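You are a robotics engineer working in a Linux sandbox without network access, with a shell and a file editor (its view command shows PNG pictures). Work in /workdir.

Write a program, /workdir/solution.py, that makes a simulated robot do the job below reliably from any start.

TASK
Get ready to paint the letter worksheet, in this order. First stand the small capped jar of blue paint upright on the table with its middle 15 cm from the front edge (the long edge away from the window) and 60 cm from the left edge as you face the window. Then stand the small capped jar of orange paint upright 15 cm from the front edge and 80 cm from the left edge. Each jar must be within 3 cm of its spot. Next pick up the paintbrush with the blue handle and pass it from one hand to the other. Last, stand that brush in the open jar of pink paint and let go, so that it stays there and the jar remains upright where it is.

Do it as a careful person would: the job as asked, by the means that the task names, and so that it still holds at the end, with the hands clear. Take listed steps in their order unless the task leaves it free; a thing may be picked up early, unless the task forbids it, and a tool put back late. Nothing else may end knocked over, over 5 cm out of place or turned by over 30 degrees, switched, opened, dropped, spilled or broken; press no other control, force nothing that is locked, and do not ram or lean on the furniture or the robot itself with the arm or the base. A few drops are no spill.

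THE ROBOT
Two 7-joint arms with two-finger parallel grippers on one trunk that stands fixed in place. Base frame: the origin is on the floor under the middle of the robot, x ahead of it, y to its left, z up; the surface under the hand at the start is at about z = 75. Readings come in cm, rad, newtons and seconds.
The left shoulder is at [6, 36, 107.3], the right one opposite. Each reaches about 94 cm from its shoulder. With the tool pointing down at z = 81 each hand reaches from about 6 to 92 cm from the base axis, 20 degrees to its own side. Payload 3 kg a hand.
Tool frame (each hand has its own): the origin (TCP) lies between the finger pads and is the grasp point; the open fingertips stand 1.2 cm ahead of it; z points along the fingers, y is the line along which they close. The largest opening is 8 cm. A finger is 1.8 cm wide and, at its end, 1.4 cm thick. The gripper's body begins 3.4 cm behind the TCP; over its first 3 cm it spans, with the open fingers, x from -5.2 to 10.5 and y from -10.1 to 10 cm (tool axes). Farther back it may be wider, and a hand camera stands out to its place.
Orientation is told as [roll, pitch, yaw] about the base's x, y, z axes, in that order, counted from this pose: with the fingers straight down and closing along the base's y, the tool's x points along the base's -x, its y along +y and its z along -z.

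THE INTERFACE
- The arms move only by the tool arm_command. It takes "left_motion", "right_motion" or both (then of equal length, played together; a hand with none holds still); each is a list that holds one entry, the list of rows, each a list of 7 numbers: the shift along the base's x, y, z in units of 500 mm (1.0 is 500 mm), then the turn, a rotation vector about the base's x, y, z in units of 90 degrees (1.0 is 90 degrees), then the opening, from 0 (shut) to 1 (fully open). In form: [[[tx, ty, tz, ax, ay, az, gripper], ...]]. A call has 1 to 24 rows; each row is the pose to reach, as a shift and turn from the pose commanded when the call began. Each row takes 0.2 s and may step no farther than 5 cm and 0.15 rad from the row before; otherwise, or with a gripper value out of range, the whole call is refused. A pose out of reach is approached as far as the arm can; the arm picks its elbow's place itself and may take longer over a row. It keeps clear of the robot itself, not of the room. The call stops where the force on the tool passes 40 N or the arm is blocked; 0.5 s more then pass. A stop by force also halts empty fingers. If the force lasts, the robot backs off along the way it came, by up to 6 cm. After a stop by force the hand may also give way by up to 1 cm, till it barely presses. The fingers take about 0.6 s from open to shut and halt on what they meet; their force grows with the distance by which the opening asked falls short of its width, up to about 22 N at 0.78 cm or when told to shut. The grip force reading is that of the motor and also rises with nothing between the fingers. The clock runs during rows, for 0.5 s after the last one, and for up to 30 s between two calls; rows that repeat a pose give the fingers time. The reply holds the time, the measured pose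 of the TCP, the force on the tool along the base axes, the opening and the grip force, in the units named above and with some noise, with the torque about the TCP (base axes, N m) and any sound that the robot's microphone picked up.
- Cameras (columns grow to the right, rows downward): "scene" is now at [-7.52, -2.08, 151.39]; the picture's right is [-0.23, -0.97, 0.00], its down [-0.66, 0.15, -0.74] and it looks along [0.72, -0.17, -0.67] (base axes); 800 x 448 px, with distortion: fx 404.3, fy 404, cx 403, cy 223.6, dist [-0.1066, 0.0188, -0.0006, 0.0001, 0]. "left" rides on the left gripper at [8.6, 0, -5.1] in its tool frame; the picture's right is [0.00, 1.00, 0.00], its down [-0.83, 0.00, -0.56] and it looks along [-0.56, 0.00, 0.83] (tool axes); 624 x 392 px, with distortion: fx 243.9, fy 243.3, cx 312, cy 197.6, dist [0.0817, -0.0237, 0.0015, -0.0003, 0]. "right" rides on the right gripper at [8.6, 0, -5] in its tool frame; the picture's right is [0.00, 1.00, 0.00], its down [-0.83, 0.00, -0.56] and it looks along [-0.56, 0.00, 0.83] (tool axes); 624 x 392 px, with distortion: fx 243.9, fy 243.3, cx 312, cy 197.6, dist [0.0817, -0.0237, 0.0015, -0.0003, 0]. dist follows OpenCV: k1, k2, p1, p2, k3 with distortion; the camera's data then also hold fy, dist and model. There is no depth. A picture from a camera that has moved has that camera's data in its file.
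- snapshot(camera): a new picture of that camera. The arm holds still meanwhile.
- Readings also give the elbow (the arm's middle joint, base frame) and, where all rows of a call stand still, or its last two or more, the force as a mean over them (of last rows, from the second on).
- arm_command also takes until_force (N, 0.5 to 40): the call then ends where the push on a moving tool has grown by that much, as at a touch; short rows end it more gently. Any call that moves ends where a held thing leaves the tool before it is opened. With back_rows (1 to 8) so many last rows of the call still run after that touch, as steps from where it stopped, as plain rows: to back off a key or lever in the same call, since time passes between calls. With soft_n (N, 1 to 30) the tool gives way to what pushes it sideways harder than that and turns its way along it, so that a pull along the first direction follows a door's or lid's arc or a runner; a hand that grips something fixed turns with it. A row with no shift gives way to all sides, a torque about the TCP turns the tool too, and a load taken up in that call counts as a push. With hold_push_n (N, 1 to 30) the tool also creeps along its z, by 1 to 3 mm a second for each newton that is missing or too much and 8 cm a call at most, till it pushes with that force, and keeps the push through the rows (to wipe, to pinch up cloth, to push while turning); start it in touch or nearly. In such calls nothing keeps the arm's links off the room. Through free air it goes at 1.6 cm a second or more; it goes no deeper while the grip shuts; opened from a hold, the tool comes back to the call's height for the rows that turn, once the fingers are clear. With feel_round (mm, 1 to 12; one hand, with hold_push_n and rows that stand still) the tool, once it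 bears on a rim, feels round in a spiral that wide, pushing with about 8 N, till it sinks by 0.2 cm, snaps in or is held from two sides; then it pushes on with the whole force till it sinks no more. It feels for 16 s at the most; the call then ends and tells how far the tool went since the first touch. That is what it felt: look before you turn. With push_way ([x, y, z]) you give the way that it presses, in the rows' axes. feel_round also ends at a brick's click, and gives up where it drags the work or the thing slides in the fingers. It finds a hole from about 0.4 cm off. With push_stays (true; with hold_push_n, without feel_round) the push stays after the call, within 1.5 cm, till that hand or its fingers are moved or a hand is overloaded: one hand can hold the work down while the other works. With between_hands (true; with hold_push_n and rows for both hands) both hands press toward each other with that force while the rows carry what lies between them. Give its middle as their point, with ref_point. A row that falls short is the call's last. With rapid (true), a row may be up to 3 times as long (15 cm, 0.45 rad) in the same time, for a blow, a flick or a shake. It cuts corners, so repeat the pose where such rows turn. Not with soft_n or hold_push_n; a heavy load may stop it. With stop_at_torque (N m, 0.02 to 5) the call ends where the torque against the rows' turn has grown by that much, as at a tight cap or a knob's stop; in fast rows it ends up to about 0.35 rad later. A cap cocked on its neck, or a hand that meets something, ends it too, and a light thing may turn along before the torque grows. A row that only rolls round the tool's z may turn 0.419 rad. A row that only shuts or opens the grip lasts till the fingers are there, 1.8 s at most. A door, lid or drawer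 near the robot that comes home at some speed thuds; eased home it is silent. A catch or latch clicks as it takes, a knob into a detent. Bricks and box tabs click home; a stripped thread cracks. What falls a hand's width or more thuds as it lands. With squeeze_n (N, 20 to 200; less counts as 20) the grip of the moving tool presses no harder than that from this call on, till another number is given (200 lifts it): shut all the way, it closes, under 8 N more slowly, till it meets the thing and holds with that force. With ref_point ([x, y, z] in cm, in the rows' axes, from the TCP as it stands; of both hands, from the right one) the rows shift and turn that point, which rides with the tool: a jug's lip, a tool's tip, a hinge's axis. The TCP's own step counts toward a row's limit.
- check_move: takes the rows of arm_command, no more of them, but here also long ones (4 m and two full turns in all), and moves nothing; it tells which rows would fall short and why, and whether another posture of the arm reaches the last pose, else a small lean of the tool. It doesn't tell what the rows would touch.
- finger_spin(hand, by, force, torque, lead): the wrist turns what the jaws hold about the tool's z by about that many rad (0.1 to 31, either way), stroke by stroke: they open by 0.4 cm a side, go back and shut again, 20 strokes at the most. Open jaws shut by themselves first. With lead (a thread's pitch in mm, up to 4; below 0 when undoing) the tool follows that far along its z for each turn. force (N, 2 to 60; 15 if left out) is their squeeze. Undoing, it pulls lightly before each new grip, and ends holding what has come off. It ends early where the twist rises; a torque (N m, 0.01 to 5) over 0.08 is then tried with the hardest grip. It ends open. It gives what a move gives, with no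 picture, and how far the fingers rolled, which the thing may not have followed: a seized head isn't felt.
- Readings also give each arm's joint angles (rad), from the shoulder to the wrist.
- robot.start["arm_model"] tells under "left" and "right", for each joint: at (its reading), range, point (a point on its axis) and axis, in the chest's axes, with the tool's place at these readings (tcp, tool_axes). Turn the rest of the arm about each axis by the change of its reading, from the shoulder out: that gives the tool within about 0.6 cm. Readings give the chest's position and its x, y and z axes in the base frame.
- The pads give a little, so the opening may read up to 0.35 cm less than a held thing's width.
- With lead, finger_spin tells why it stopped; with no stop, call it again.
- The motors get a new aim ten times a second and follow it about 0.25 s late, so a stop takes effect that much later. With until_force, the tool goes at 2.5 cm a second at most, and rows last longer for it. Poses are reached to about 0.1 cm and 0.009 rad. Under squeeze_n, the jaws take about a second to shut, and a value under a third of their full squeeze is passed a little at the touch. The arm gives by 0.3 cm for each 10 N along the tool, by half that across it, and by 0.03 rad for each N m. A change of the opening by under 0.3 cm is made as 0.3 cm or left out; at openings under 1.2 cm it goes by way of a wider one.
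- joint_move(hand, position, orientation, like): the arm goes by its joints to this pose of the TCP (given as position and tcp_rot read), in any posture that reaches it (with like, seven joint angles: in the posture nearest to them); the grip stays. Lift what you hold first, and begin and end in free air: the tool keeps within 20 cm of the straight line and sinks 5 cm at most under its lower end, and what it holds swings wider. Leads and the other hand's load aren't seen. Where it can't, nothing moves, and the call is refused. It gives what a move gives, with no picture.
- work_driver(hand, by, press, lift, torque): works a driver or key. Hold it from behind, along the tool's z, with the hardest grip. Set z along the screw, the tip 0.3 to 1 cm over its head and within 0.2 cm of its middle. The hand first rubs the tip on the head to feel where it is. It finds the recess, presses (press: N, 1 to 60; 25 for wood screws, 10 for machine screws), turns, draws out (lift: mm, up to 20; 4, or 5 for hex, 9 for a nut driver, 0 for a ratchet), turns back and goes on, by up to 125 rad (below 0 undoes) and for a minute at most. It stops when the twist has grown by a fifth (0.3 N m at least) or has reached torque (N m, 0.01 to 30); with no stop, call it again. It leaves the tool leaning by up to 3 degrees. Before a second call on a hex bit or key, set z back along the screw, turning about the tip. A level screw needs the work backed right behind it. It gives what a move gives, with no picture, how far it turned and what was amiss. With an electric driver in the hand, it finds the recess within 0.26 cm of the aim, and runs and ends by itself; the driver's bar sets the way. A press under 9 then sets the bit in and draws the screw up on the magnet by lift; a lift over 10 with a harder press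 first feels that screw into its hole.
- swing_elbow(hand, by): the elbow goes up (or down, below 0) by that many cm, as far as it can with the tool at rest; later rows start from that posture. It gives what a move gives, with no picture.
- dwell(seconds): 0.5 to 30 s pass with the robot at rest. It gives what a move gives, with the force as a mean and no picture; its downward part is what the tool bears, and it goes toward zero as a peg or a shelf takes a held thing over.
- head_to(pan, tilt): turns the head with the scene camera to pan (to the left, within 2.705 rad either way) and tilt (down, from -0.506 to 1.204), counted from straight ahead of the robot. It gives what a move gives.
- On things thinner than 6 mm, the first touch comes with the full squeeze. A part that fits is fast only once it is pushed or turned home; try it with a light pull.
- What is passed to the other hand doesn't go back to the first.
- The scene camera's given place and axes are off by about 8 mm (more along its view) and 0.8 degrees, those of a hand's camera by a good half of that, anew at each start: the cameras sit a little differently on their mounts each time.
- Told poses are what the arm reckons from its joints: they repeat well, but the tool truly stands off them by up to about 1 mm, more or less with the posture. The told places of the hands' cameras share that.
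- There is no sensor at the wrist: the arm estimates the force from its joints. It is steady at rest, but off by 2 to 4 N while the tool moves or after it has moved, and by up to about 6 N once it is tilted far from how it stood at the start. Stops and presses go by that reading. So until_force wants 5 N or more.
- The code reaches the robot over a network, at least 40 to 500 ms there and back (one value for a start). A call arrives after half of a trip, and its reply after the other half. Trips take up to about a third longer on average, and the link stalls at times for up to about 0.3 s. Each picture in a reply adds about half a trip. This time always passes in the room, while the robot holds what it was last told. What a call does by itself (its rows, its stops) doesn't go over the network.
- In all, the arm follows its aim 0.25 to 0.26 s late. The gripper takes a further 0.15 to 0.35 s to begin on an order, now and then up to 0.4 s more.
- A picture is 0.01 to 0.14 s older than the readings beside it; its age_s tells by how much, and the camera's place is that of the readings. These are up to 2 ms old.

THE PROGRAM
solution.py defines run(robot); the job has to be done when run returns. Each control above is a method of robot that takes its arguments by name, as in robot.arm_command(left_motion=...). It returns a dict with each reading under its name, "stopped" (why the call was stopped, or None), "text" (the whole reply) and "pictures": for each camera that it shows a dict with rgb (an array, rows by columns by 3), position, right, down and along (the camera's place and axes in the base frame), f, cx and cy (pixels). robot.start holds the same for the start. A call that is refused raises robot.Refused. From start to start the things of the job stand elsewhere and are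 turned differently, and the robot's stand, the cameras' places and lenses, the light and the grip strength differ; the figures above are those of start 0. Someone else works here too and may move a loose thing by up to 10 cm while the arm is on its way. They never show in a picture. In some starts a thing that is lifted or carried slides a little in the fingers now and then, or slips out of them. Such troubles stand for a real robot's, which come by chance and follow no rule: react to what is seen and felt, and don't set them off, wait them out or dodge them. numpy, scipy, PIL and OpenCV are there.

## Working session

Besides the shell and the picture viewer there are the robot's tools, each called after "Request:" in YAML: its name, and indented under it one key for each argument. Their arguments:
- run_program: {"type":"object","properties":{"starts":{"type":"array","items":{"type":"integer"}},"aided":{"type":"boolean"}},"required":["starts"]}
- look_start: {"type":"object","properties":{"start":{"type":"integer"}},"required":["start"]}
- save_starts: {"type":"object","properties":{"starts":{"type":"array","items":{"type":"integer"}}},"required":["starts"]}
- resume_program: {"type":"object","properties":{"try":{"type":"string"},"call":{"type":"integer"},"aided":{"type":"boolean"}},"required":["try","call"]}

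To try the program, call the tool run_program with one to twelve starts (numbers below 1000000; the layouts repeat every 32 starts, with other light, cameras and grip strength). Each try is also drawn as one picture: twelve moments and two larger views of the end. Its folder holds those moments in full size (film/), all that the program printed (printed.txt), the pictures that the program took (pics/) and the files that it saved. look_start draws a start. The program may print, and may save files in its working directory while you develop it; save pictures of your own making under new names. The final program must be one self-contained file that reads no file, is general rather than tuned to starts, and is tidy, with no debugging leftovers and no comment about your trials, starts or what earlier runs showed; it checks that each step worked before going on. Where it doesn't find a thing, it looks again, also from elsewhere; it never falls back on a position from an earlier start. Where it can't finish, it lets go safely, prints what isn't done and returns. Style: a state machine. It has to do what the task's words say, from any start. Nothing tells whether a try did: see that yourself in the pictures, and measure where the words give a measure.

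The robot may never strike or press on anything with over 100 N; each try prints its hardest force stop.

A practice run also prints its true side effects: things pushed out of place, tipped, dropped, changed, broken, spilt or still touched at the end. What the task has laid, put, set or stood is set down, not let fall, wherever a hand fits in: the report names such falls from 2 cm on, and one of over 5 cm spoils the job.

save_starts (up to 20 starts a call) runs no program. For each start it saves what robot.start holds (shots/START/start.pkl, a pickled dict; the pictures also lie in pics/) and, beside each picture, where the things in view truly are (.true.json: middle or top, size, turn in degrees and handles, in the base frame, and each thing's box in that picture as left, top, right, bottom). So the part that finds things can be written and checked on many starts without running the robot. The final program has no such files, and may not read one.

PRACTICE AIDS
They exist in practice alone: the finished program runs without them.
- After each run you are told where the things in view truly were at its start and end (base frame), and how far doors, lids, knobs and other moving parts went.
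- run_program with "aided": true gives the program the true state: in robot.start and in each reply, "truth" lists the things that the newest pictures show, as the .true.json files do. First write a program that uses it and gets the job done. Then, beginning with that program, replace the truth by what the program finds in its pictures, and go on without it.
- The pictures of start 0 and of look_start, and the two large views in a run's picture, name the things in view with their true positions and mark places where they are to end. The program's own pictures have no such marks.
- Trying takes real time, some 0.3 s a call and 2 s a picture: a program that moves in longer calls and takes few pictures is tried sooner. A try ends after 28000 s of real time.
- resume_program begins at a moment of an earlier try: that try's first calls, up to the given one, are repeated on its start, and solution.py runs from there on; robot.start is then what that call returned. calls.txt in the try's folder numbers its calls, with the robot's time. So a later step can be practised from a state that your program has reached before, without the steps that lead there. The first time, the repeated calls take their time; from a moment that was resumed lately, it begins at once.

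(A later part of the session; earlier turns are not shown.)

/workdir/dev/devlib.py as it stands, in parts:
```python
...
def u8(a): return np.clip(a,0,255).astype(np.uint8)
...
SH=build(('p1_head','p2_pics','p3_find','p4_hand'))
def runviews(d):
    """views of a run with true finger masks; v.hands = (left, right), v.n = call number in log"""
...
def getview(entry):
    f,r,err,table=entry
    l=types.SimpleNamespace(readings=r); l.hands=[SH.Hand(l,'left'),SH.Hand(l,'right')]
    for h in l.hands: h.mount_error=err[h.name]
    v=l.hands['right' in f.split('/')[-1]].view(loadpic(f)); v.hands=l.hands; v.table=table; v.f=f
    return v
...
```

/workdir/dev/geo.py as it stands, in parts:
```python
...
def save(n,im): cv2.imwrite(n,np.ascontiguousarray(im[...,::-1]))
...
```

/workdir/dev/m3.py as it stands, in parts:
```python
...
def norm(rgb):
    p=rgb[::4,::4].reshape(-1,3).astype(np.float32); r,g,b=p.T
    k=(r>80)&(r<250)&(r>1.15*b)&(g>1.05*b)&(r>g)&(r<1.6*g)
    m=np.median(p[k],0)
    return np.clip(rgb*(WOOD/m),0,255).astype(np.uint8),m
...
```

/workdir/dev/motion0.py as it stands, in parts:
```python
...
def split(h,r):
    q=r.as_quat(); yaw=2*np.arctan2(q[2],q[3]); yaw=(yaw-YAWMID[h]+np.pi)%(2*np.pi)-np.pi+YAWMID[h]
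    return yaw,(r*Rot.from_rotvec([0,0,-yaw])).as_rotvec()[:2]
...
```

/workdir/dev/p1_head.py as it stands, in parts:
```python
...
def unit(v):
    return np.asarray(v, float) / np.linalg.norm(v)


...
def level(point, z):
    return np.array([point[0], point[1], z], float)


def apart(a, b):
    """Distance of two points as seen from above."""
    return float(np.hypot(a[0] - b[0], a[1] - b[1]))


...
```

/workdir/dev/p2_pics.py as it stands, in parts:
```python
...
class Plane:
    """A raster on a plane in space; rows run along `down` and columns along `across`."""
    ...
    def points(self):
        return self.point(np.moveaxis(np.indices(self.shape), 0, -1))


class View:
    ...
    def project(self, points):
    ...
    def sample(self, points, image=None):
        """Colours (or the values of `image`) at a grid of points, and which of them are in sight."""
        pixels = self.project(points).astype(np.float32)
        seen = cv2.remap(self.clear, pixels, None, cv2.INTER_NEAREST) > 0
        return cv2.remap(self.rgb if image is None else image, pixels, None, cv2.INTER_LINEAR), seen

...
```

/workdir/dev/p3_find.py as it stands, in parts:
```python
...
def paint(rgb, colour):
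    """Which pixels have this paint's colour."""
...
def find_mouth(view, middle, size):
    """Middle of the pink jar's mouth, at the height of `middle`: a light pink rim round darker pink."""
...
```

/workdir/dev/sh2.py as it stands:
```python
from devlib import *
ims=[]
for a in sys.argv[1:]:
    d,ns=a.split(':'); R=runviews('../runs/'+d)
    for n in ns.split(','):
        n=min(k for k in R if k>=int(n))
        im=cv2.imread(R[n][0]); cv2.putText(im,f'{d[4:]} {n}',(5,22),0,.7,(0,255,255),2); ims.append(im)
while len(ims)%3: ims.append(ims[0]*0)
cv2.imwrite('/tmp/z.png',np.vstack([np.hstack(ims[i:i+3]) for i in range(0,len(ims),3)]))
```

```bash
cd /workdir/dev; sed -n 1,290p p5_job.py
```

```text
# ----------------------------------------------------------------------------------------- job

# A pose to grip in and what speaks against it; `turned` are axes that the hand takes there afterward.
Grasp = namedtuple("Grasp", "place axes opening cost turned", defaults=[None])

MIDDLE = np.array([60.0, 0.0, TABLE_HEIGHT])
SURVEY = {"left": [((45, 58, 100), 0.9, (0, 0)), ((48, 14, 100), -1.57, (0, 0)), ((58, 10, 98), -2.8, (0, 0)),
                   ((60, 12, 96), -0.8, (0.3, 0.3)), ((56, 12, 96), 0.0, (0, 0))],
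          "right": [((48, -10, 100), 1.57, (0, 0)), ((58, -8, 98), 2.8, (0, 0)),
                    ((60, -8, 96), 0.8, (-0.3, 0.3)), ((54, -8, 96), 0.0, (0, 0))]}
LOOKOUTS = [(45, 10), (68, 15), (68, -12), (45, -22), (45, 35)]
CLOSE_LOOKS = (0.9, -0.7, -2.3, -1.4, 0.2, 1.6)    # turns of the hand from the arm's line
HOVER = 13.0                    # height of the TCP over the table for close looks and for travel
LIFT = JAR_HEIGHT + 0.6
JAR_GRIP_HEIGHT, JAR_OPENING = 2.6, 4.6
PITCH_TO_LYING_JAR, RIGHTING_TURN = 0.75, 1.25    # as far as the table lets the hand lean; the jar rocks up the rest
HANDOVER, HANDOVER_AZIMUTH, END_GRIP = (46.0, -20.0), 1.26, 2.4
SLANT = 0.2
PATIENCE = 8


def in_hand(hand, brush):
    """A gripped brush in tool axes; it lies midway between the fingers."""
    flat = np.array([1.0, 0.0, 1.0])
    return Brush((brush.tip - hand.place) @ hand.axes * flat, unit(brush.way @ hand.axes * flat))


def in_room(hand, held):
    return Brush(hand.place + hand.axes @ held.tip, hand.axes @ held.way)


class Job:
    """The state machine. Each state is a method that does one step, checks it and returns the next
    state. A step that goes wrong raises Setback, which leads to `recover`."""

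    def __init__(self, robot):
        self.link = Link(robot)
        self.left, self.right = self.link.hands
        self.views = [hand.view(robot.start["pictures"][hand.name]) for hand in self.link.hands]
        self.table, self.spots = TABLE_HEIGHT, None
        self.last_seen = {}
        self.jar = self.brush = self.held = self.obstacles = self.grasp = self.delivery = None
        self.failed_grasps, self.set_down, self.jar_moves = [], set(), 0
        self.done = dict.fromkeys(["survey", "blue jar", "orange jar", "pass", "brush in jar", "check"], False)
        self.setbacks, self.trouble = Counter(), None

    def run(self):
        state = self.choose
        while state:
            try:
                state = state()
            except Setback as setback:
                print(f"{state.__name__}: {setback}")
                if isinstance(setback, Slipped):
                    self.last_seen[setback.thing] = setback.place
                self.trouble = setback
                self.setbacks[self.step] += 1
                state = self.recover if self.setbacks[self.step] <= PATIENCE else self.give_up

    @property
    def step(self):
        return next((step for step, done in self.done.items() if not done), None)

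    @property
    def colour(self):
        return self.step.split()[0]

    # Moving about and searching.

    def rise(self, hand):
        if hand.place[2] < self.table + HOVER - 1:
            hand.move(level(hand.place, self.table + HOVER), pace=0.6)

    def park(self, hand):
        if np.linalg.norm(hand.place - PARK[hand.name]) > 1:
            self.rise(hand)
            hand.move(PARK[hand.name], tool_axes(0.0), opening=None if hand.load else FULL_GAP)

    def make_way(self, hand):
        self.park(self.right if hand is self.left else self.left)

    def watch(self, hand, target, turn, height=HOVER):
        """A view from over the target, or from as near as the arm gets, turned from the arm's line."""
        place = level(target, self.table + height)
        axes = tool_axes(hand.bearing(place) + turn)
        place -= 2.0 * heading(hand.bearing(place) + turn)
        place -= max(hand.stretch(place, axes) - hand.STRETCH + 1, 0) * 1.05 * heading(hand.bearing(place))
        self.rise(hand)
        hand.move(place, axes, opening=None if hand.load else FULL_GAP, pace=0.7 if hand.load else 1.0)
        return hand.look()

    def leads(self, hand, thing, glimpse):
        """Places where a thing may be: where it was last, then wherever wider views show it."""
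        last = [self.last_seen[thing]] if thing in self.last_seen else []
        yield from last
        for turn in (0.0, 1.5 * SIDE[hand.name]):
            for target in last + LOOKOUTS:
                lead = glimpse(self.watch(hand, target, turn, 24.0))
                if lead is not None:
                    yield lead

    def locate(self, hand, thing, glimpse, measure):
        """Find a thing and measure it in close views from several sides. Returns the result and those views."""
        self.make_way(hand)
        for target in self.leads(hand, thing, glimpse):
            views, sighted = [], False
            for turn in CLOSE_LOOKS:
                views = views[-2:] + [self.watch(hand, target, SIDE[hand.name] * turn)]
                found = measure(views, target)
                if found is not None:
                    return found, views
                lead = glimpse(views[-1])
                if lead is not None:
                    target, sighted = lead, True
                elif len(views) > 1 and not sighted:
                    break
        self.last_seen.pop(thing, None)
        raise Setback(f"the {thing} is not to be found")

    def glimpse_cap(self, view, colour):
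        return find_cap(view, colour, level(view.place, self.table + JAR_HEIGHT), (80, 80))

    def glimpse_jar(self, view):
        cap = self.glimpse_cap(view, self.colour)
        if cap is not None:
            return cap
        jar = find_lying_jar([view], self.colour, level(view.place, self.table + JAR_RADIUS), (80, 80))
        return None if jar is None else jar.middle

    def glimpse_mouth(self, view):
        return find_mouth(view, level(view.place, self.table + MOUTH_HEIGHT), (72, 72))

    def glimpse_brush(self, view):
        handle = trace_handle(view, Plane(level(MIDDLE, self.table + 0.3), (76, 110), 0.1))
        return None if handle is None else (2 * handle.neck + handle.end) / 3

    def map_obstacles(self, views, ends, radius):
        glass = find_glass(self.views + views, level(np.mean(ends, axis=0), self.table + GLASS_HEIGHT), (54, 54))
        self.obstacles = Obstacles(views, glass, self.table, ends, radius)

    def choose_grasp(self, hand, grasps):
        """Take the grasp with the most room, at the least cost, that is in reach and has not failed
        before, and bring the hand over it."""
        def poses(grasp):
            return [(grasp.place, grasp.axes)] + ([] if grasp.turned is None else [(grasp.place + UP, grasp.turned)])

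        def merit(grasp):
            room = min(self.obstacles.room(place + gripper_outline(grasp.opening) @ axes.T) for place, axes in poses(grasp))
            failures = sum(max(1 - apart(grasp.place, old.place) / 2.5, 0) for old in self.failed_grasps
                           if np.trace(grasp.axes.T @ old.axes) > 2.8)
            return min(room, 0.7) - grasp.cost - 0.4 * failures
        grasps = [grasp for grasp in grasps if all(hand.reaches(*pose) for pose in poses(grasp))]
        if not grasps:
            raise Setback(f"no grasp is in the {hand.name} hand's reach")
        self.grasp = max(grasps, key=merit)
        hand.move(level(self.grasp.place, self.table + HOVER), self.grasp.axes, opening=self.grasp.opening)
        return self.grasp

    def descend(self, hand, place, step, leeway=0.3):
        """Feel down to a place on the way to the grasp."""
        if hand.feel(place - hand.place, step) and hand.place[2] > place[2] + leeway:
            self.failed_grasps.append(self.grasp)
            raise Setback(f"the {hand.name} hand met something on the way down")

    def take(self, hand, thing, least, most):
        """Shut the fingers, check by their gap that they hold the thing, and lift it clear of the jars."""
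        hand.grip(0.0)
        if not least < hand.gap < most:
            self.failed_grasps.append(self.grasp)
            hand.grip(self.grasp.opening)
            raise Setback(f"the {hand.name} hand's fingers did not close on the {thing}")
        hand.load = thing
        self.set_down.discard(thing)
        hand.move(hand.place + LIFT * UP, pace=0.3)

    def measure_held(self, holder, watcher, by_end=False):
        """Look with one hand at how the other one holds the brush."""
        expected = in_room(holder, self.held)
        brush = find_brush(watcher.look(), expected, holder.axes[:, 1], by_end)
        if brush is None or np.linalg.norm(np.cross(brush.tip - holder.place, brush.way)) > 2.0:
            raise Setback(f"the brush doesn't show in the {holder.name} hand")
        self.held = in_hand(holder, brush)
        return in_room(holder, self.held)

    # The states.

    def choose(self):
        return {"survey": self.survey, "blue jar": self.find_jar, "orange jar": self.find_jar,
                "pass": self.find_brush, "brush in jar": self.find_brush, "check": self.check_all,
                None: self.finish}[self.step]

    def survey(self):
        """Look over the table, fit the cameras' mounts, and find the edges, the spots and the things."""
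        shift = self.setbacks["survey"] * np.array([-1.5, 1.0, 0.5])
        for hand in self.link.hands:
            self.make_way(hand)
            for place, yaw, tilt in SURVEY[hand.name]:
                hand.move(place + shift, tool_axes(yaw, tilt), opening=FULL_GAP)
                self.views.append(hand.look())
        self.views = self.views[-18:]
        fit = calibrate(self.views, MIDDLE)
        if fit is None:
            raise Setback("the views of the table don't agree")
        errors, self.table = fit
        self.left.mount_error, self.right.mount_error = errors["left"], errors["right"]
        edges = [find_edge(self.views, self.table, -X, (48, 10), 45), find_edge(self.views, self.table, Y, (55, 58), 25)]
        if None in edges or abs(edges[0].normal @ edges[1].normal) > 0.08:
            raise Setback("the table's front and left edges don't both show")
        normals, offsets = np.array([edge.normal[:2] for edge in edges]), np.array([edge.offset for edge in edges])
        self.spots = {colour: level(np.linalg.solve(normals, offsets + distances), self.table)
                      for colour, distances in SPOTS.items()}
        glimpses = {"blue jar": lambda view: self.glimpse_cap(view, "blue"),
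                    "orange jar": lambda view: self.glimpse_cap(view, "orange"),
                    "pink jar": self.glimpse_mouth, "brush": self.glimpse_brush}
        for thing, glimpse in glimpses.items():
            leads = list(itertools.islice((lead for lead in map(glimpse, self.views[::-1]) if lead is not None), 3))
            if leads:
                self.last_seen[thing] = np.median(leads, axis=0)
        plane = Plane(level(MIDDLE, self.table + 0.3), (76, 110), 0.1)
        handles = [handle for handle in (trace_handle(view, plane) for view in self.views[-7:]) if handle]
        if handles:
            neck, end = min(handles, key=lambda handle: abs(apart(handle.neck, handle.end) - HANDLE_LENGTH))[:2]
            self.brush = Brush(neck - HEAD_LENGTH * unit(end - neck), unit(end - neck))
        self.done["survey"] = True
        return self.choose

    def find_jar(self):
        """Find the jar, wherever and however it is. This is also the check after setting it down."""
        self.jar, views = self.locate(self.left, self.step, self.glimpse_jar, lambda views, target: find_capped_jar(
            views, self.colour, level(target, self.table), (18, 18)))
        middle, axis = self.jar
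        self.last_seen[self.step] = middle
        if axis[2] and self.step in self.set_down and apart(middle, self.spots[self.colour]) < SPOT_TOLERANCE:
            self.done[self.step] = True
            return self.choose
        self.map_obstacles(views, (middle - 0.5 * axis, middle + 0.5 * axis), JAR_RADIUS)
        return self.pick_jar if axis[2] else self.pick_lying_jar

    def pick_jar(self):
        hand, cap = self.left, level(self.jar.middle, self.table + JAR_HEIGHT)
        bearing = hand.bearing(cap)
        grasp = self.choose_grasp(hand, [
            Grasp(level(cap, self.table + JAR_GRIP_HEIGHT), tool_axes(bearing + turn, leaning(bearing, lean)),
                  JAR_OPENING, 0.05 * abs(turn) + 3 * lean)
            for turn in np.arange(-3.3, 1.6, 0.15) for lean in (0.0, 0.12, 0.24)])
        self.descend(hand, grasp.place + 4 * UP, 0.5)
        now = find_cap(hand.look(), self.colour, cap, (24, 24))
        if now is None or apart(now, cap) > 0.4:
            self.last_seen[self.step] = cap if now is None else now
            raise Setback(f"the {self.step} is no longer where it was")
        self.descend(hand, grasp.place, 0.25)
        self.delivery = self.set_down_jar
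        self.take(hand, self.step, 2 * JAR_RADIUS - 0.5, 2 * JAR_RADIUS + 0.4)
        return self.delivery

    def pick_lying_jar(self):
        """Grip a fallen jar from over its cap, to right it; where there is no room for that, from above."""
        hand, (middle, axis) = self.left, self.jar
        slanting = axes_from(-axis, -np.cos(PITCH_TO_LYING_JAR) * UP - np.sin(PITCH_TO_LYING_JAR) * axis)
        righting = Rotation.from_rotvec(RIGHTING_TURN * np.cross(axis, UP)).as_matrix()
        grasps = [Grasp(middle + 0.5 * axis + 0.3 * UP, slanting, JAR_OPENING, 0.0, righting @ slanting)]
        for side, (x, opening) in itertools.product((1, -1), ((axis, JAR_OPENING), (np.cross(UP, axis), JAR_OPENING + 0.7))):
            grasps.append(Grasp(middle + 0.3 * UP, axes_from(side * x, -UP), opening, 0.4 + 2 * self.jar_moves))
        grasp = self.choose_grasp(hand, grasps)
        self.descend(hand, grasp.place + 4 * UP, 0.5)
        self.descend(hand, grasp.place, 0.2, leeway=0.5)
        self.delivery = self.move_lying_jar if grasp.turned is None else self.right_jar
        self.take(hand, self.step, 2 * JAR_RADIUS - 0.6, JAR_HEIGHT + 0.3)
        return self.delivery

    def move_lying_jar(self):
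        """Lay the jar on its spot, where there is room, across the arm's line."""
        hand, spot = self.left, self.free_spot()
        turn = hand.bearing(spot) - np.pi / 2 - angle_of(self.jar.axis)
        hand.move(level(spot, self.grasp.place[2] + LIFT), tool_axes(yaw_and_tilt(self.grasp.axes)[0] + turn), pace=0.4)
        self.jar_moves += 1
        self.lower_jar(self.grasp.place[2])
        return self.find_jar

    def right_jar(self):
        self.left.move(self.grasp.place + LIFT * UP, self.grasp.turned, pace=0.4)
        self.jar_moves = 0
        self.lower_jar(self.grasp.place[2] + 1.0)
        return self.find_jar

    def free_spot(self):
        """The jar's spot, or a point within its tolerance if the brush lies there."""
        spot = self.spots[self.colour]
        if self.brush is None:
            return spot
```

```bash
cd /workdir/dev; sed -n 290,560p p5_job.py
```

```text
            return spot
        along = np.clip((spot - self.brush.tip) @ self.brush.way, 0, BRUSH_LENGTH)
        away = level(spot - self.brush.tip - along * self.brush.way, 0.0)
        return spot + np.clip(JAR_RADIUS + 0.8 - np.linalg.norm(away), 0, SPOT_TOLERANCE - 0.2) * unit(away + 1e-6 * X)

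    def lower_jar(self, height):
        """Lower the held jar till the table bears it, with the TCP at about this height, and let go."""
        hand = self.left
        self.last_seen[hand.load] = hand.place
        if hand.place[2] > height + 1.6:
            hand.feel(level(hand.place, height + 1.5) - hand.place, 0.25)
        if not hand.feel(level(hand.place, height - 1.0) - hand.place, 0.08):
            raise Setback("the jar did not meet the table")
        hand.grip(self.grasp.opening)
        hand.move(hand.place + 4 * UP, pace=0.3)

    def set_down_jar(self):
        self.left.move(level(self.free_spot(), self.grasp.place[2] + LIFT), pace=0.4)
        self.lower_jar(self.grasp.place[2])
        self.set_down.add(self.step)
        return self.find_jar

    def find_brush(self):
        hand = self.left if self.done["pass"] else self.right
        self.brush, views = self.locate(hand, "brush", self.glimpse_brush, lambda views, target: find_resting_brush(
            views, Plane(level(target, self.table + BRUSH_RADIUS), (40, 40), 0.07)))
        tip, way = self.brush
        self.last_seen["brush"] = tip + 9 * way
        self.map_obstacles(views, (tip, tip + BRUSH_LENGTH * way), BRUSH_RADIUS)
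        return self.pick_brush

    def brush_grasps(self, hand):
        """Grasps across the handle that keep the gripper off the handle's end before the pass, and
        that keep it over the jars after the pass, when the brush will stand on its tip."""
        tip, way = self.brush
        flat = unit(level(way, 0.0))
        distances, best = (np.arange(5.5, 11.1, 0.5), 7.5) if hand is self.right else (np.arange(10.0, 16.1, 0.75), 12.5)
        for distance, side, pitch, (opening, offset) in itertools.product(
                distances, (1, -1), (0.0, 0.15, 0.3, 0.45, -0.15, -0.3),
                ((2.2, 0.0), (1.4, 0.0), (1.4, 0.15), (1.4, -0.15), (1.4, 0.28), (1.4, -0.28))):
            axes = axes_from(side * flat, side * np.sin(pitch) * flat - np.cos(pitch) * UP)
            point = tip + distance * way + offset * axes[:, 1]
            depth = min(0.7, point[2] - self.table) - 0.9 * abs(np.sin(pitch))
            place = point - (FINGER_REACH - depth / np.cos(pitch)) * axes[:, 2]
            body = (place + gripper_outline(0.0) @ axes.T - tip) @ way
            if body.max() < BRUSH_LENGTH - END_GRIP + 1.6 if hand is self.right else body.min() > JAR_HEIGHT + 1.0:
                cost = 0.03 * abs(distance - best) + 0.1 * abs(offset) + 0.8 * abs(pitch)
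                yield Grasp(place, axes, opening, cost + 0.05 * (side * SIDE[hand.name] < 0))

    def pick_brush(self):
        hand, (tip, way) = self.left if self.done["pass"] else self.right, self.brush
        place, axes = self.choose_grasp(hand, self.brush_grasps(hand))[:2]
        self.descend(hand, place + 7 * UP, 0.5)
        now = find_brush(hand.look(), self.brush, UP)
        aside = None if now is None else (now.tip - tip + ((place - tip) @ way) * (now.way - way)) @ axes[:, 1]
        if now is None or apart(now.tip, tip) > 1.0 or abs(aside) > 0.3:
            raise Setback("the brush is no longer where it was")
        place = place + aside * axes[:, 1]
        on_table = (place + gripper_outline(0.0) @ axes.T)[:, 2].min() < self.table + 0.05
        self.descend(hand, place + 1.3 * UP, 0.3)
        self.descend(hand, place - 0.3 * on_table * UP, 0.08, leeway=0.35 + 0.15 * on_table)
        self.held = in_hand(hand, self.brush)
        self.take(hand, "brush", EMPTY_GAP, 0.8)
        self.rise(hand)
        return self.find_pink_jar if self.done["pass"] else self.pass_brush

    def hold_out(self, hand, azimuth, slope):
        """Hold the brush over the handover place, its handle pointing to the azimuth and up by `slope`."""
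        way = np.cos(slope) * heading(azimuth) + np.sin(slope) * UP
        options = [aligned(self.held.way, way, heading(azimuth + side * np.pi / 2)) for side in (1, -1)]
        hand.move(level(HANDOVER, self.table + HOVER + 1), min(options, key=lambda axes: axes[2, 2]), pace=0.7)

    def pass_brush(self):
        """The right hand holds the handle up toward the left, which comes along it onto its end."""
        giver, taker = self.right, self.left
        azimuth = HANDOVER_AZIMUTH + 0.15 * np.sin(2.0 * self.setbacks["pass"])
        self.hold_out(giver, azimuth, np.arccos(self.held.way[2]) / 2)
        brush = in_room(giver, self.held)

        def approach(ahead, aside=0.0, **options):
            axes = axes_from(heading(azimuth + np.pi / 2), -brush.way)
            taker.move(brush.tip + (BRUSH_LENGTH + ahead) * brush.way + aside * axes[:, 0], axes, **options)

        approach(7.0, 3.0, opening=3.2)
        brush = self.measure_held(giver, taker, by_end=True)
        approach(3.0)
        brush = self.measure_held(giver, taker, by_end=True)
        approach(1.8, pace=0.4)
        taker.feel(brush.tip + (BRUSH_LENGTH - END_GRIP) * brush.way - taker.place, 0.4)
        taker.grip(0.0)
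        if not EMPTY_GAP < taker.gap < 0.8:
            taker.grip(3.2)
            raise Setback("the left fingers did not close on the handle")
        taker.load, self.held = "brush", in_hand(taker, brush)
        giver.grip(3.0)
        self.done["pass"] = True
        giver.move(giver.place - 12 * giver.axes[:, 2], opening=FULL_GAP, pace=0.5)
        self.measure_held(taker, giver)
        return self.find_pink_jar

    def find_pink_jar(self):
        """Look for the pink jar's mouth past the brush, which hangs clear of the things on the table."""
        hand = self.left
        self.park(self.right)
        height = np.linalg.norm(self.held.tip) + 11.0

        def sight(target, turn):
            beside = level(target, 0.0) - 4.0 * self.crosswise * heading(hand.bearing(level(target, 0.0)) + turn + np.pi / 2)
            return self.glimpse_mouth(self.watch(hand, beside, turn, height))

        last = [self.last_seen["pink jar"]] if "pink jar" in self.last_seen else []
        for turn, target in itertools.product((0.0, -1.0), last + LOOKOUTS[:3]):
            mouth = sight(target, turn)
            if mouth is not None and apart(mouth, target) > 3:
                mouth = sight(mouth, turn)
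            if mouth is not None:
                self.last_seen["pink jar"] = mouth
                return self.aim_brush
        raise Setback("the pink jar is not to be found")

    @property
    def crosswise(self):
        return self.held.way[2] > -0.9

    def brush_axes(self, slant):
        """Tool axes that hold the brush bristles down and slanting: toward the shoulder if it lies along
        the fingers, away from the hand if it lies across them."""
        mouth = self.last_seen["pink jar"]
        azimuth = self.left.bearing(mouth) + (-1.1 if self.crosswise else np.pi)
        way = np.cos(slant) * UP + np.sin(slant) * heading(azimuth)
        options = [aligned(self.held.way, way, heading(azimuth + side * np.pi / 2)) for side in (-1, 1)]
        return min(options, key=lambda axes: axes[2, 2]) if self.crosswise else options[0]

    def bring_tip(self, height, pace):
        """Bring the brush's tip over the mouth, by `height` along the line on which it goes in."""
        axes = self.brush_axes(SLANT)
        self.left.move(self.last_seen["pink jar"] + axes @ (height * self.held.way - self.held.tip), axes, pace=pace)

    def check_mouth(self, tolerance):
        """Check that the pink jar still stands where it was seen, with each camera that has it in view."""
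        mouth = self.last_seen["pink jar"]
        if not self.crosswise:
            now = find_mouth(self.left.look(), mouth, (24, 24))
            if now is not None:
                self.last_seen["pink jar"] = now
                if apart(now, mouth) < tolerance:
                    return
        if (self.crosswise or now is None) and shows_pink_jar(self.right.look(), mouth):
            return
        raise Setback("the pink jar is no longer where it was")

    def aim_brush(self):
        """Hold the brush over the mouth, and measure it there with the right camera from the side."""
        mouth = self.last_seen["pink jar"]
        self.bring_tip(4.5, 0.7)
        azimuth = self.left.bearing(mouth) + (1.15 if self.crosswise else np.pi / 2) - 0.1 * (self.setbacks[self.step] % 3)
        self.right.move(mouth - 30 * heading(azimuth) + 18 * UP, tool_axes(azimuth, leaning(azimuth, 0.52)), CAMERA_OFFSET)
        self.measure_held(self.left, self.right)
        self.check_mouth(1.5)
        return self.insert_brush

    def insert_brush(self):
        hand, mouth = self.left, self.last_seen["pink jar"]
        self.bring_tip(1.5, 0.4)
        way = in_room(hand, self.held).way
        if not (hand.feel(-3.8 * way, 0.16) or hand.feel(-2.4 * way, 0.1)):
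            raise Setback("the brush met no bottom")
        tip, way = self.measure_held(hand, self.right)
        if tip[2] > self.table + 1.3 or apart(tip + (mouth[2] - tip[2]) / way[2] * way, mouth) > MOUTH_RADIUS:
            raise Setback("the brush did not go into the jar")
        self.check_mouth(0.7)
        return self.release_brush

    def release_brush(self):
        """Lean the brush toward the rim, so that it has little way to sink, and let go."""
        hand = self.left
        hand.move(in_room(hand, self.held).tip + 0.1 * UP, self.brush_axes(SLANT + 0.1), self.held.tip, pace=0.2)
        hand.grip(3.0)
        hand.move(hand.place - 7 * hand.axes[:, 2], pace=0.4)
        return self.check_brush

    def check_brush(self):
        """The right camera has to show the jar where it was, and the handle rising from its mouth."""
        mouth, view = self.last_seen["pink jar"], self.right.look()
        facing = Plane(mouth + 7 * UP, (26, 30), 0.07, UP, unit(np.cross(UP, mouth - view.place)))
        handle = trace_handle(view, facing, UP)
        if not (handle and np.linalg.norm(handle.neck - mouth) < 2.0 and handle.end[2] > mouth[2] + 5
                and shows_pink_jar(view, mouth)):
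            self.last_seen["brush"] = mouth
            raise Setback("the brush does not stand in the jar")
        self.done["brush in jar"] = True
        return self.choose

    def check_all(self):
        """A last look at both spots, from well above the standing brush."""
        self.left.move(level(self.left.place, max(self.left.place[2], self.table + 24)), pace=0.6)
        self.park(self.right)
        middle = np.mean(list(self.spots.values()), axis=0)
        for colour, spot in self.spots.items():
            views = (self.watch(self.left, target, turn, 22.0) for target, turn in ((middle, 0.0), (spot, -0.7), (spot, 0.9)))
            caps = (find_cap(view, colour, spot + JAR_HEIGHT * UP, (12, 12)) for view in views)
            if not any(cap is not None and apart(cap, spot) < SPOT_TOLERANCE + 0.3 for cap in caps):
                self.done[colour + " jar"] = False
                raise Setback(f"the {colour} jar is not on its spot")
        self.done["check"] = True
        return self.choose

    def recover(self):
        """Get clear of things, and go on from what the hands hold."""
        left, right = self.left, self.right
        if left.load and right.load:
            left.grip(3.2)
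        if isinstance(self.trouble, Stuck):
            self.trouble.hand.unwind()
        if left.load in ("blue jar", "orange jar"):
            left.move(level(left.place, max(left.place[2], self.grasp.place[2] + LIFT)), pace=0.3)
            return self.delivery
        if left.load:
            tip, way = in_room(left, self.held)
            left.move(left.place + max(self.table + 9 - tip[2], 0) * unit(way + 0.01 * UP), pace=0.4)
            return self.find_pink_jar
        if self.step == "pass" and apart(left.place, HANDOVER) < 25:
            left.move(left.place - 8 * left.axes[:, 2], pace=0.5)
            self.park(left)
        self.rise(left)
        self.rise(right)
        return self.pass_brush if right.load else self.choose

    def put_down(self, hand):
        if hand.load == "brush":
            self.make_way(hand)
            self.hold_out(hand, HANDOVER_AZIMUTH, 0.0 if self.crosswise else 0.45)
            hand.feel(-(HOVER + 1) * UP, 0.2)
            hand.grip(2.2)
        elif hand.load:
            self.lower_jar(self.grasp.place[2])

    def give_up(self):
        for action, hand in itertools.product((self.put_down, self.park), self.link.hands):
            try:
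                action(hand)
            except Setback as setback:
                print(f"give_up: {setback}")
        print("Not done:", ", ".join(step for step, done in self.done.items() if not done))

    def finish(self):
        for hand in self.link.hands:
            self.park(hand)
        print("The job is done.")


def run(robot):
    Job(robot).run()
```

```bash
cd /workdir/dev; python3 sh2.py 013_start6:154,164,174 013_start9:139,149,159
```

```text
(no output)
```

View /tmp/z.png

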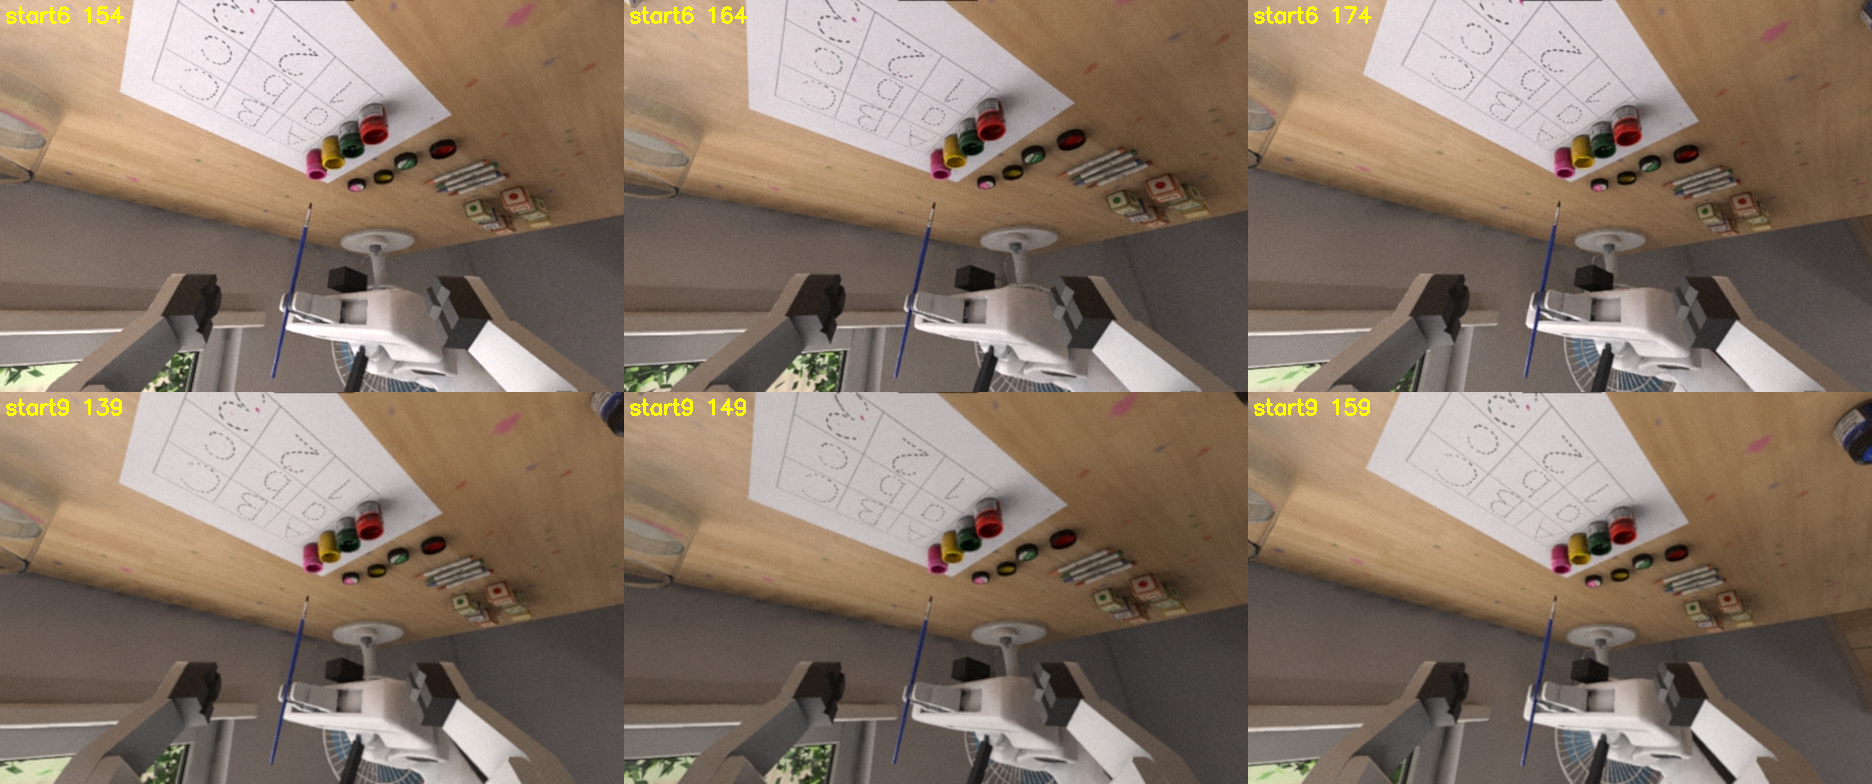

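```bash
cd /workdir/dev; ./lg 013_start6 145 30; cat > t5.py <<'E'
from devlib import *
ims=[]
for d,ns in (('013_start6',(154,164,174)),('013_start9',(139,149,159))):
    R=runviews('../runs/'+d)
    for n in ns:
        # the mouth seen last by the left camera
        ks=[k for k in sorted(R) if k<n and 'left' in R[k][0].split('/')[-1]]
        vl=getview(R[ks[-1]]); m=SH.find_mouth(vl,SH.level(vl.place,vl.table+SH.MOUTH_HEIGHT),(72,72))
        v=getview(R[n]); 
        across=SH.unit(np.cross(SH.UP,m-v.place))
        P=SH.Plane(m-0.55*SH.MOUTH_HEIGHT*SH.UP,(3.0,2.0),0.1,SH.UP,across)
        rgb,seen=v.sample(P.points()); print(d,n,ks[-1],m,(SH.paint(rgb,'pink')&seen).mean(),seen.mean())
        c=v.project(m[None])[0]; k=10
        M=np.array([[k,0,250-k*c[0]],[0,k,300-k*c[1]]]); im=cv2.warpAffine(u8(v.rgb),M,(500,450),flags=cv2.INTER_CUBIC)
        pp=P.points(); q=v.project(np.array([pp[0,0],pp[0,-1],pp[-1,-1],pp[-1,0]])); q=q*k+M[:,2]
        cv2.polylines(im,[q.astype(np.int32)],True,(0,255,255),1); cv2.circle(im,(250,300),3,(0,255,0),-1)
        ims.append(im)
save('/tmp/z.png',np.vstack([np.hstack(ims[:3]),np.hstack(ims[3:])]))
E
python3 t5.py
```

```text
145 left t 363.4 [54.72 -4.52 76.24] gap 0.31  q [ 0.35  0.78  0.34  1.84 -0.43  0.6  -0.94] 
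146 left t 365.0 [54.75 -4.48 80.53] gap 0.31  q [ 0.32  0.69  0.38  1.87 -0.4   0.66 -0.96] 
147 left t 366.6 [54.74 -4.43 88.01] gap 0.31  q [ 0.28  0.55  0.45  1.89 -0.32  0.78 -1.  ] 
>> find_pink_jar
148 left t 371.7 [75.58  5.71 98.24] gap 0.31  q [ 0.32  0.79  0.14  1.12 -0.1   1.24  0.05] 
>> aim_brush
150 left t 377.2 [77.4   6.   96.65] gap 0.31  q [0.07 0.73 0.3  1.42 0.6  0.82 0.53] 
151 left t 381.8 [79.27  6.37 95.16] gap 0.31  q [-0.18  0.95  0.53  1.36  1.21  0.98  0.98] 
152 right t 385.8 [63.5  -4.11 96.47] gap 7.96  q [ 0.21  0.32  0.3   2.15  0.08  0.18 -0.3 ] 
>> measure_held
Brush(tip=array([-12.22,   0.  ,   0.92]), way=array([ 1., -0.,  0.]))
>> check_mouth
!! check_mouth the pink jar is no longer where it was
!! aim_brush the pink jar is no longer where it was
>> recover
155 left t 387.1 [79.26  6.14 96.05] gap 0.31  q [-0.18  0.94  0.53  1.36  1.21  0.98  0.99] 
>> find_pink_jar
156 right t 390.9 [ 41.96 -45.91 102.  ] gap 7.96  q [-0.36 -0.48  0.1   2.7   0.06  0.92 -0.31] 
157 left t 395.4 [77.45  5.93 97.14] gap 0.31  q [0.07 0.73 0.3  1.42 0.59 0.83 0.55] 
158 left t 400.0 [75.73  5.81 98.26] gap 0.31  q [ 0.32  0.79  0.14  1.11 -0.11  1.24  0.04] 
>> aim_brush
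160 left t 405.6 [77.43  6.06 96.72] gap 0.31  q [0.06 0.73 0.31 1.42 0.6  0.83 0.54] 
161 left t 410.1 [79.22  6.27 95.2 ] gap 0.31  q [-0.18  0.95  0.54  1.37  1.22  0.98  0.98] 
162 right t 414.1 [62.33 -2.47 96.53] gap 7.96  q [ 0.26  0.31  0.26  2.16 -0.18  0.16  0.07] 
>> measure_held
Brush(tip=array([-12.19,  -0.  ,   0.91]), way=array([ 1., -0.,  0.]))
>> check_mouth
!! check_mouth the pink jar is no longer where it was
!! aim_brush the pink jar is no longer where it was
>> recover
013_start6 154 149 [78.95  8.7  78.58] 0.695852534562212 1.0
013_start6 164 159 [78.97  8.73 78.58] 0.6098310291858678 1.0
013_start6 174 169 [78.97  8.71 78.58] 0.7526881720430108 1.0
013_start9 139 134 [74.06 13.68 78.53] 0.7142857142857143 1.0
013_start9 149 144 [74.08 13.7  78.53] 0.6605222734254992 1.0
013_start9 159 154 [74.08 13.7  78.53] 0.8279569892473119 1.0
```

View /tmp/z.png

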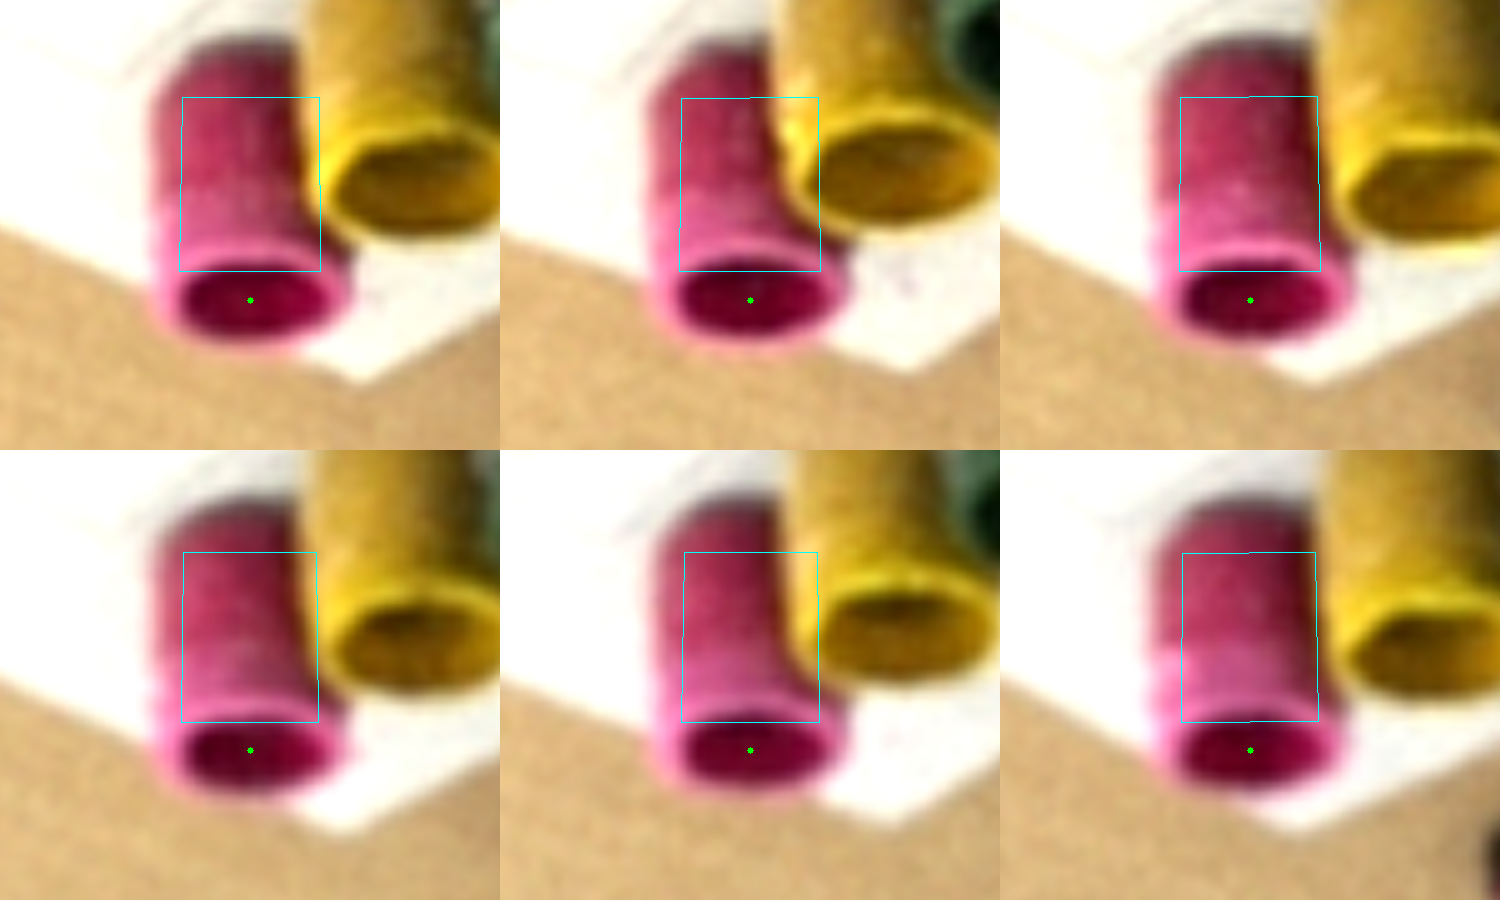

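```bash
cd /workdir/dev; cat > t6.py <<'E'
from devlib import *
import re
np.set_printoptions(precision=2)
def feats(v,m):
    across=SH.unit(np.cross(SH.UP,m-v.place))
    rgb,seen=v.sample(SH.Plane(m-0.55*SH.MOUTH_HEIGHT*SH.UP,(3.0,2.0),0.1,SH.UP,across).points()); body=(SH.paint(rgb,'pink')&seen).mean()
    P=SH.Plane(m,(2.4,2.4),0.1); pts=P.points(); disc=np.linalg.norm(pts-m,axis=-1)<1.15
    rgb,seen=v.sample(pts); d=(SH.paint(rgb,'pink')&seen)[disc].mean()
    return body,d
rows=[]
for d in sorted(glob.glob('../runs/01[013]_start*')):
    if not glob.glob(d+'/state.pkl'): continue
    R=runviews(d); state=None; m=None
    for l in open(d+'/log.txt'):
        w=l.split()
        if w[0]=='>>': state=w[1]
        elif len(w)>1 and w[1]=='snapshot' and int(w[0]) in R:
            n=int(w[0]); left='left' in R[n][0].split('/')[-1]
            if state=='find_pink_jar' and left:
                vl=getview(R[n]); mm=SH.find_mouth(vl,SH.level(vl.place,vl.table+SH.MOUTH_HEIGHT),(72,72)); m=m if mm is None else mm
            elif not left and m is not None and state in('measure_held','check_mouth','check_brush'):
                v=getview(R[n]); 
                if SH.apart(v.place,m)>34 or SH.apart(v.place,m)<26: continue
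                a=SH.unit(np.cross(SH.UP,m-v.place)); b=np.cross(a,SH.UP)
                f=SH.find_mouth(v,m,(10,10))
                print(d[8:],n,state[:11],np.array(feats(v,m)),'shift',*[np.array(feats(v,m+o)) for o in (1.0*a,-1.0*a,1.5*b,-1.5*b)],None if f is None else (f-m)[:2])
E
python3 t6.py > /tmp/t6.txt; wc -l /tmp/t6.txt; awk 'NR%3==1' /tmp/t6.txt | cut -c1-150
```

```text
124 /tmp/t6.txt
010_start0 94 measure_hel [1. 1.] shift [0.81 0.79] [0.69 0.63] [1.   0.33] [0.88 1.  ] [-0.12 -0.02]
010_start11 94 measure_hel [1. 1.] shift [0.81 0.8 ] [0.7  0.64] [1.   0.43] [0.88 1.  ] [-0.07 -0.01]
010_start12 105 measure_hel [1. 1.] shift [0.76 0.78] [0.71 0.66] [1.   0.45] [0.85 1.  ] [-0.    0.15]
010_start13 94 measure_hel [1. 1.] shift [0.73 0.7 ] [0.76 0.69] [1.   0.43] [0.86 1.  ] [0.07 0.06]
010_start14 93 measure_hel [1.   0.99] shift [0.7  0.76] [0.72 0.63] [1.   0.26] [0.91 1.  ] [-0.21 -0.08]
010_start15 104 measure_hel [1. 1.] shift [0.65 0.76] [0.75 0.68] [1.   0.39] [0.87 1.  ] [-0.05  0.04]
010_start16 94 measure_hel [1. 1.] shift [0.64 0.74] [0.76 0.72] [1.   0.38] [0.86 1.  ] [-0.    0.05]
010_start17 94 measure_hel [1. 1.] shift [0.76 0.77] [0.72 0.67] [1.   0.38] [0.88 1.  ] [-0.11  0.05]
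010_start3 106 measure_hel [1. 1.] shift [0.75 0.79] [0.71 0.66] [1.   0.43] [0.85 1.  ] [-0.1   0.12]
010_start4 92 measure_hel [1. 1.] shift [0.77 0.77] [0.71 0.61] [1.   0.35] [0.87 1.  ] [-0.1   0.02]
011_start19 105 measure_hel [1. 1.] shift [0.66 0.79] [0.69 0.65] [1.   0.38] [0.85 1.  ] [-0.1  0.1]
011_start22 104 measure_hel [1. 1.] shift [0.74 0.8 ] [0.71 0.64] [1.   0.38] [0.85 1.  ] [-0.11  0.1 ]
011_start23 94 measure_hel [1. 1.] shift [0.68 0.71] [0.8  0.71] [1.   0.37] [0.88 1.  ] [-0.   -0.02]
011_start25 93 measure_hel [1. 1.] shift [0.69 0.77] [0.71 0.64] [1.  0.3] [0.88 1.  ] [-0.1   0.01]
011_start26 94 measure_hel [1. 1.] shift [0.7  0.76] [0.74 0.71] [1.   0.46] [0.84 1.  ] None
011_start27 103 measure_hel [0.99 1.  ] shift [0.59 0.71] [0.65 0.63] [1.   0.25] [0.83 1.  ] [-0.15 -0.04]
011_start29 94 measure_hel [1. 1.] shift [0.75 0.74] [0.75 0.7 ] [1.   0.44] [0.85 1.  ] [0.05 0.05]
011_start30 94 measure_hel [1. 1.] shift [0.75 0.74] [0.74 0.7 ] [1.   0.38] [0.85 1.  ] [-0.    0.03]
011_start31 94 measure_hel [1. 1.] shift [0.7  0.74] [0.76 0.71] [1.   0.37] [0.87 1.  ] [0.02 0.03]
011_start53 118 measure_hel [0.99 1.  ] shift [0.58 0.69] [0.77 0.73] [1.   0.35] [0.88 1.  ] [ 0.04 -0.05]
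013_start1 238 measure_hel [1.   0.89] shift [0.63 0.61] [0.69 0.55] [0.99 0.13] [0.83 1.  ] [-0.11 -0.09]
013_start1 244 check_mouth [1.   0.94] shift [0.64 0.59] [0.68 0.55] [0.99 0.24] [0.89 1.  ] [-0.11 -0.06]
013_start10 190 check_mouth [1. 1.] shift [0.71 0.74] [0.72 0.6 ] [1.   0.35] [0.85 1.  ] [0.   0.02]
013_start10 199 check_brush [1.   0.85] shift [0.73 0.69] [0.76 0.48] [0.95 0.36] [0.92 1.  ] [-0.07  0.  ]
013_start13 187 measure_hel [1.   0.97] shift [0.65 0.72] [0.75 0.65] [1.   0.31] [0.88 1.  ] [0.1  0.15]
013_start2 138 measure_hel [0.83 1.  ] shift [0.39 0.77] [0.71 0.62] [0.91 0.31] [0.65 0.95] [-0.1   0.07]
013_start2 144 check_mouth [0.82 0.95] shift [0.39 0.74] [0.75 0.59] [0.91 0.23] [0.7  0.97] [-0.1  0. ]
013_start5 171 check_mouth [0.78 0.96] shift [0.35 0.75] [0.69 0.57] [0.89 0.21] [0.59 0.95] [-0.17  0.  ]
013_start5 180 check_brush [0.8  0.81] shift [0.36 0.79] [0.71 0.41] [0.84 0.26] [0.65 0.93] [-0.11  0.11]
013_start6 163 measure_hel [0.6  0.95] shift [0.15 0.61] [0.58 0.57] [0.78 0.2 ] [0.34 0.81] [-0.06 -0.02]
013_start6 174 check_mouth [0.75 0.96] shift [0.3  0.67] [0.6  0.57] [0.86 0.22] [0.51 0.9 ] [-0.03  0.02]
013_start6 188 measure_hel [0.68 0.97] shift [0.21 0.61] [0.62 0.57] [0.8  0.22] [0.44 0.83] [-0.03 -0.01]
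013_start6 199 check_mouth [0.6  0.95] shift [0.15 0.57] [0.56 0.59] [0.78 0.19] [0.34 0.81] [-0.04 -0.03]
013_start6 218 measure_hel [0.72 0.93] shift [0.25 0.64] [0.62 0.57] [0.84 0.18] [0.48 0.88] [-0.09 -0.01]
013_start6 229 check_mouth [0.6  0.95] shift [0.15 0.62] [0.58 0.59] [0.78 0.19] [0.36 0.81] [-0.03 -0.  ]
013_start7 162 measure_hel [0.85 0.94] shift [0.41 0.72] [0.71 0.58] [0.93 0.24] [0.71 0.97] [-0.09  0.09]
013_start9 138 measure_hel [0.72 0.98] shift [0.26 0.71] [0.64 0.63] [0.83 0.28] [0.46 0.86] [0.09 0.12]
013_start9 149 check_mouth [0.66 0.96] shift [0.2  0.69] [0.68 0.62] [0.82 0.21] [0.43 0.85] [-0.    0.04]
013_start9 163 measure_hel [0.79 0.98] shift [0.33 0.7 ] [0.67 0.6 ] [0.88 0.3 ] [0.61 0.92] [0.07 0.09]
013_start9 183 measure_hel [0.65 1.  ] shift [0.19 0.71] [0.69 0.65] [0.81 0.29] [0.41 0.83] [0.11 0.09]
013_start9 195 check_mouth [0.84 0.98] shift [0.38 0.72] [0.66 0.62] [0.92 0.3 ] [0.61 0.95] [-0.01  0.05]
013_start9 204 check_brush [0.87 0.89] shift [0.41 0.71] [0.69 0.55] [0.91 0.3 ] [0.69 0.95] [0.01 0.01]
```

```bash
cd /workdir/dev; grep None /tmp/t6.txt | cut -c1-150; echo; python3 - <<'E'
import re,numpy as np
mx=[];bd=[]
for l in open('/tmp/t6.txt'):
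    g=re.findall(r'\[([^\]]*)\]',l)
    bd.append([float(x) for x in g[0].split()])
    if 'None' not in l: mx.append(np.hypot(*[float(x) for x in g[-1].split()]))
print(np.sort(mx)[-8:], np.sort(np.array(bd),axis=0)[:6])
E
./lg 013_start9 155 16
```

```text
011_start26 94 measure_hel [1. 1.] shift [0.7  0.76] [0.74 0.71] [1.   0.46] [0.84 1.  ] None
011_start26 99 measure_hel [1.  0.9] shift [0.67 0.67] [0.8  0.69] [0.97 0.29] [0.9 1. ] None
011_start26 104 check_brush [1.   0.96] shift [0.76 0.62] [0.71 0.64] [0.99 0.45] [0.9 1. ] None

[0.27018512 0.29068884 0.30083218 0.30805844 0.32140317 0.3748333
 0.40311289 0.47507894] [[0.58 0.81]
 [0.58 0.83]
 [0.6  0.84]
 [0.6  0.84]
 [0.6  0.84]
 [0.61 0.85]]
155 left t 466.6 [72.64 11.07 96.63] gap 0.36  q [ 0.56  0.55 -0.38  1.69  1.09  0.96  0.25] 
156 left t 471.6 [74.46 11.54 95.04] gap 0.36  q [ 0.27  0.7  -0.2   1.66  1.7   1.33  0.81] 
157 right t 476.3 [60.59 -1.13 96.43] gap 7.99  q [-0.19  0.39  0.73  2.17 -0.33  0.2  -0.08] 
>> measure_held
Brush(tip=array([-12.13,  -0.  ,   1.21]), way=array([ 1.,  0., -0.]))
>> check_mouth
>> insert_brush
160 left t 479.9 [74.31 12.15 92.18] gap 0.36  q [ 0.25  0.75 -0.19  1.66  1.72  1.34  0.77] 
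161 left t 485.8 [74.16 12.91 88.42] gap 0.36  q [ 0.23  0.82 -0.18  1.63  1.72  1.35  0.72] 
162 left t 489.5 [74.15 13.14 87.58] gap 0.36  q [ 0.22  0.84 -0.18  1.62  1.72  1.35  0.71] TOUCH 13
>> measure_held
Brush(tip=array([-10.94,   0.  ,   1.17]), way=array([ 1., -0.,  0.]))
!! insert_brush the brush did not go into the jar
>> recover
164 left t 492.9 [74.31 11.63 94.8 ] gap 0.36  q [ 0.24  0.7  -0.17  1.67  1.69  1.31  0.8 ] 
>> find_pink_jar
```

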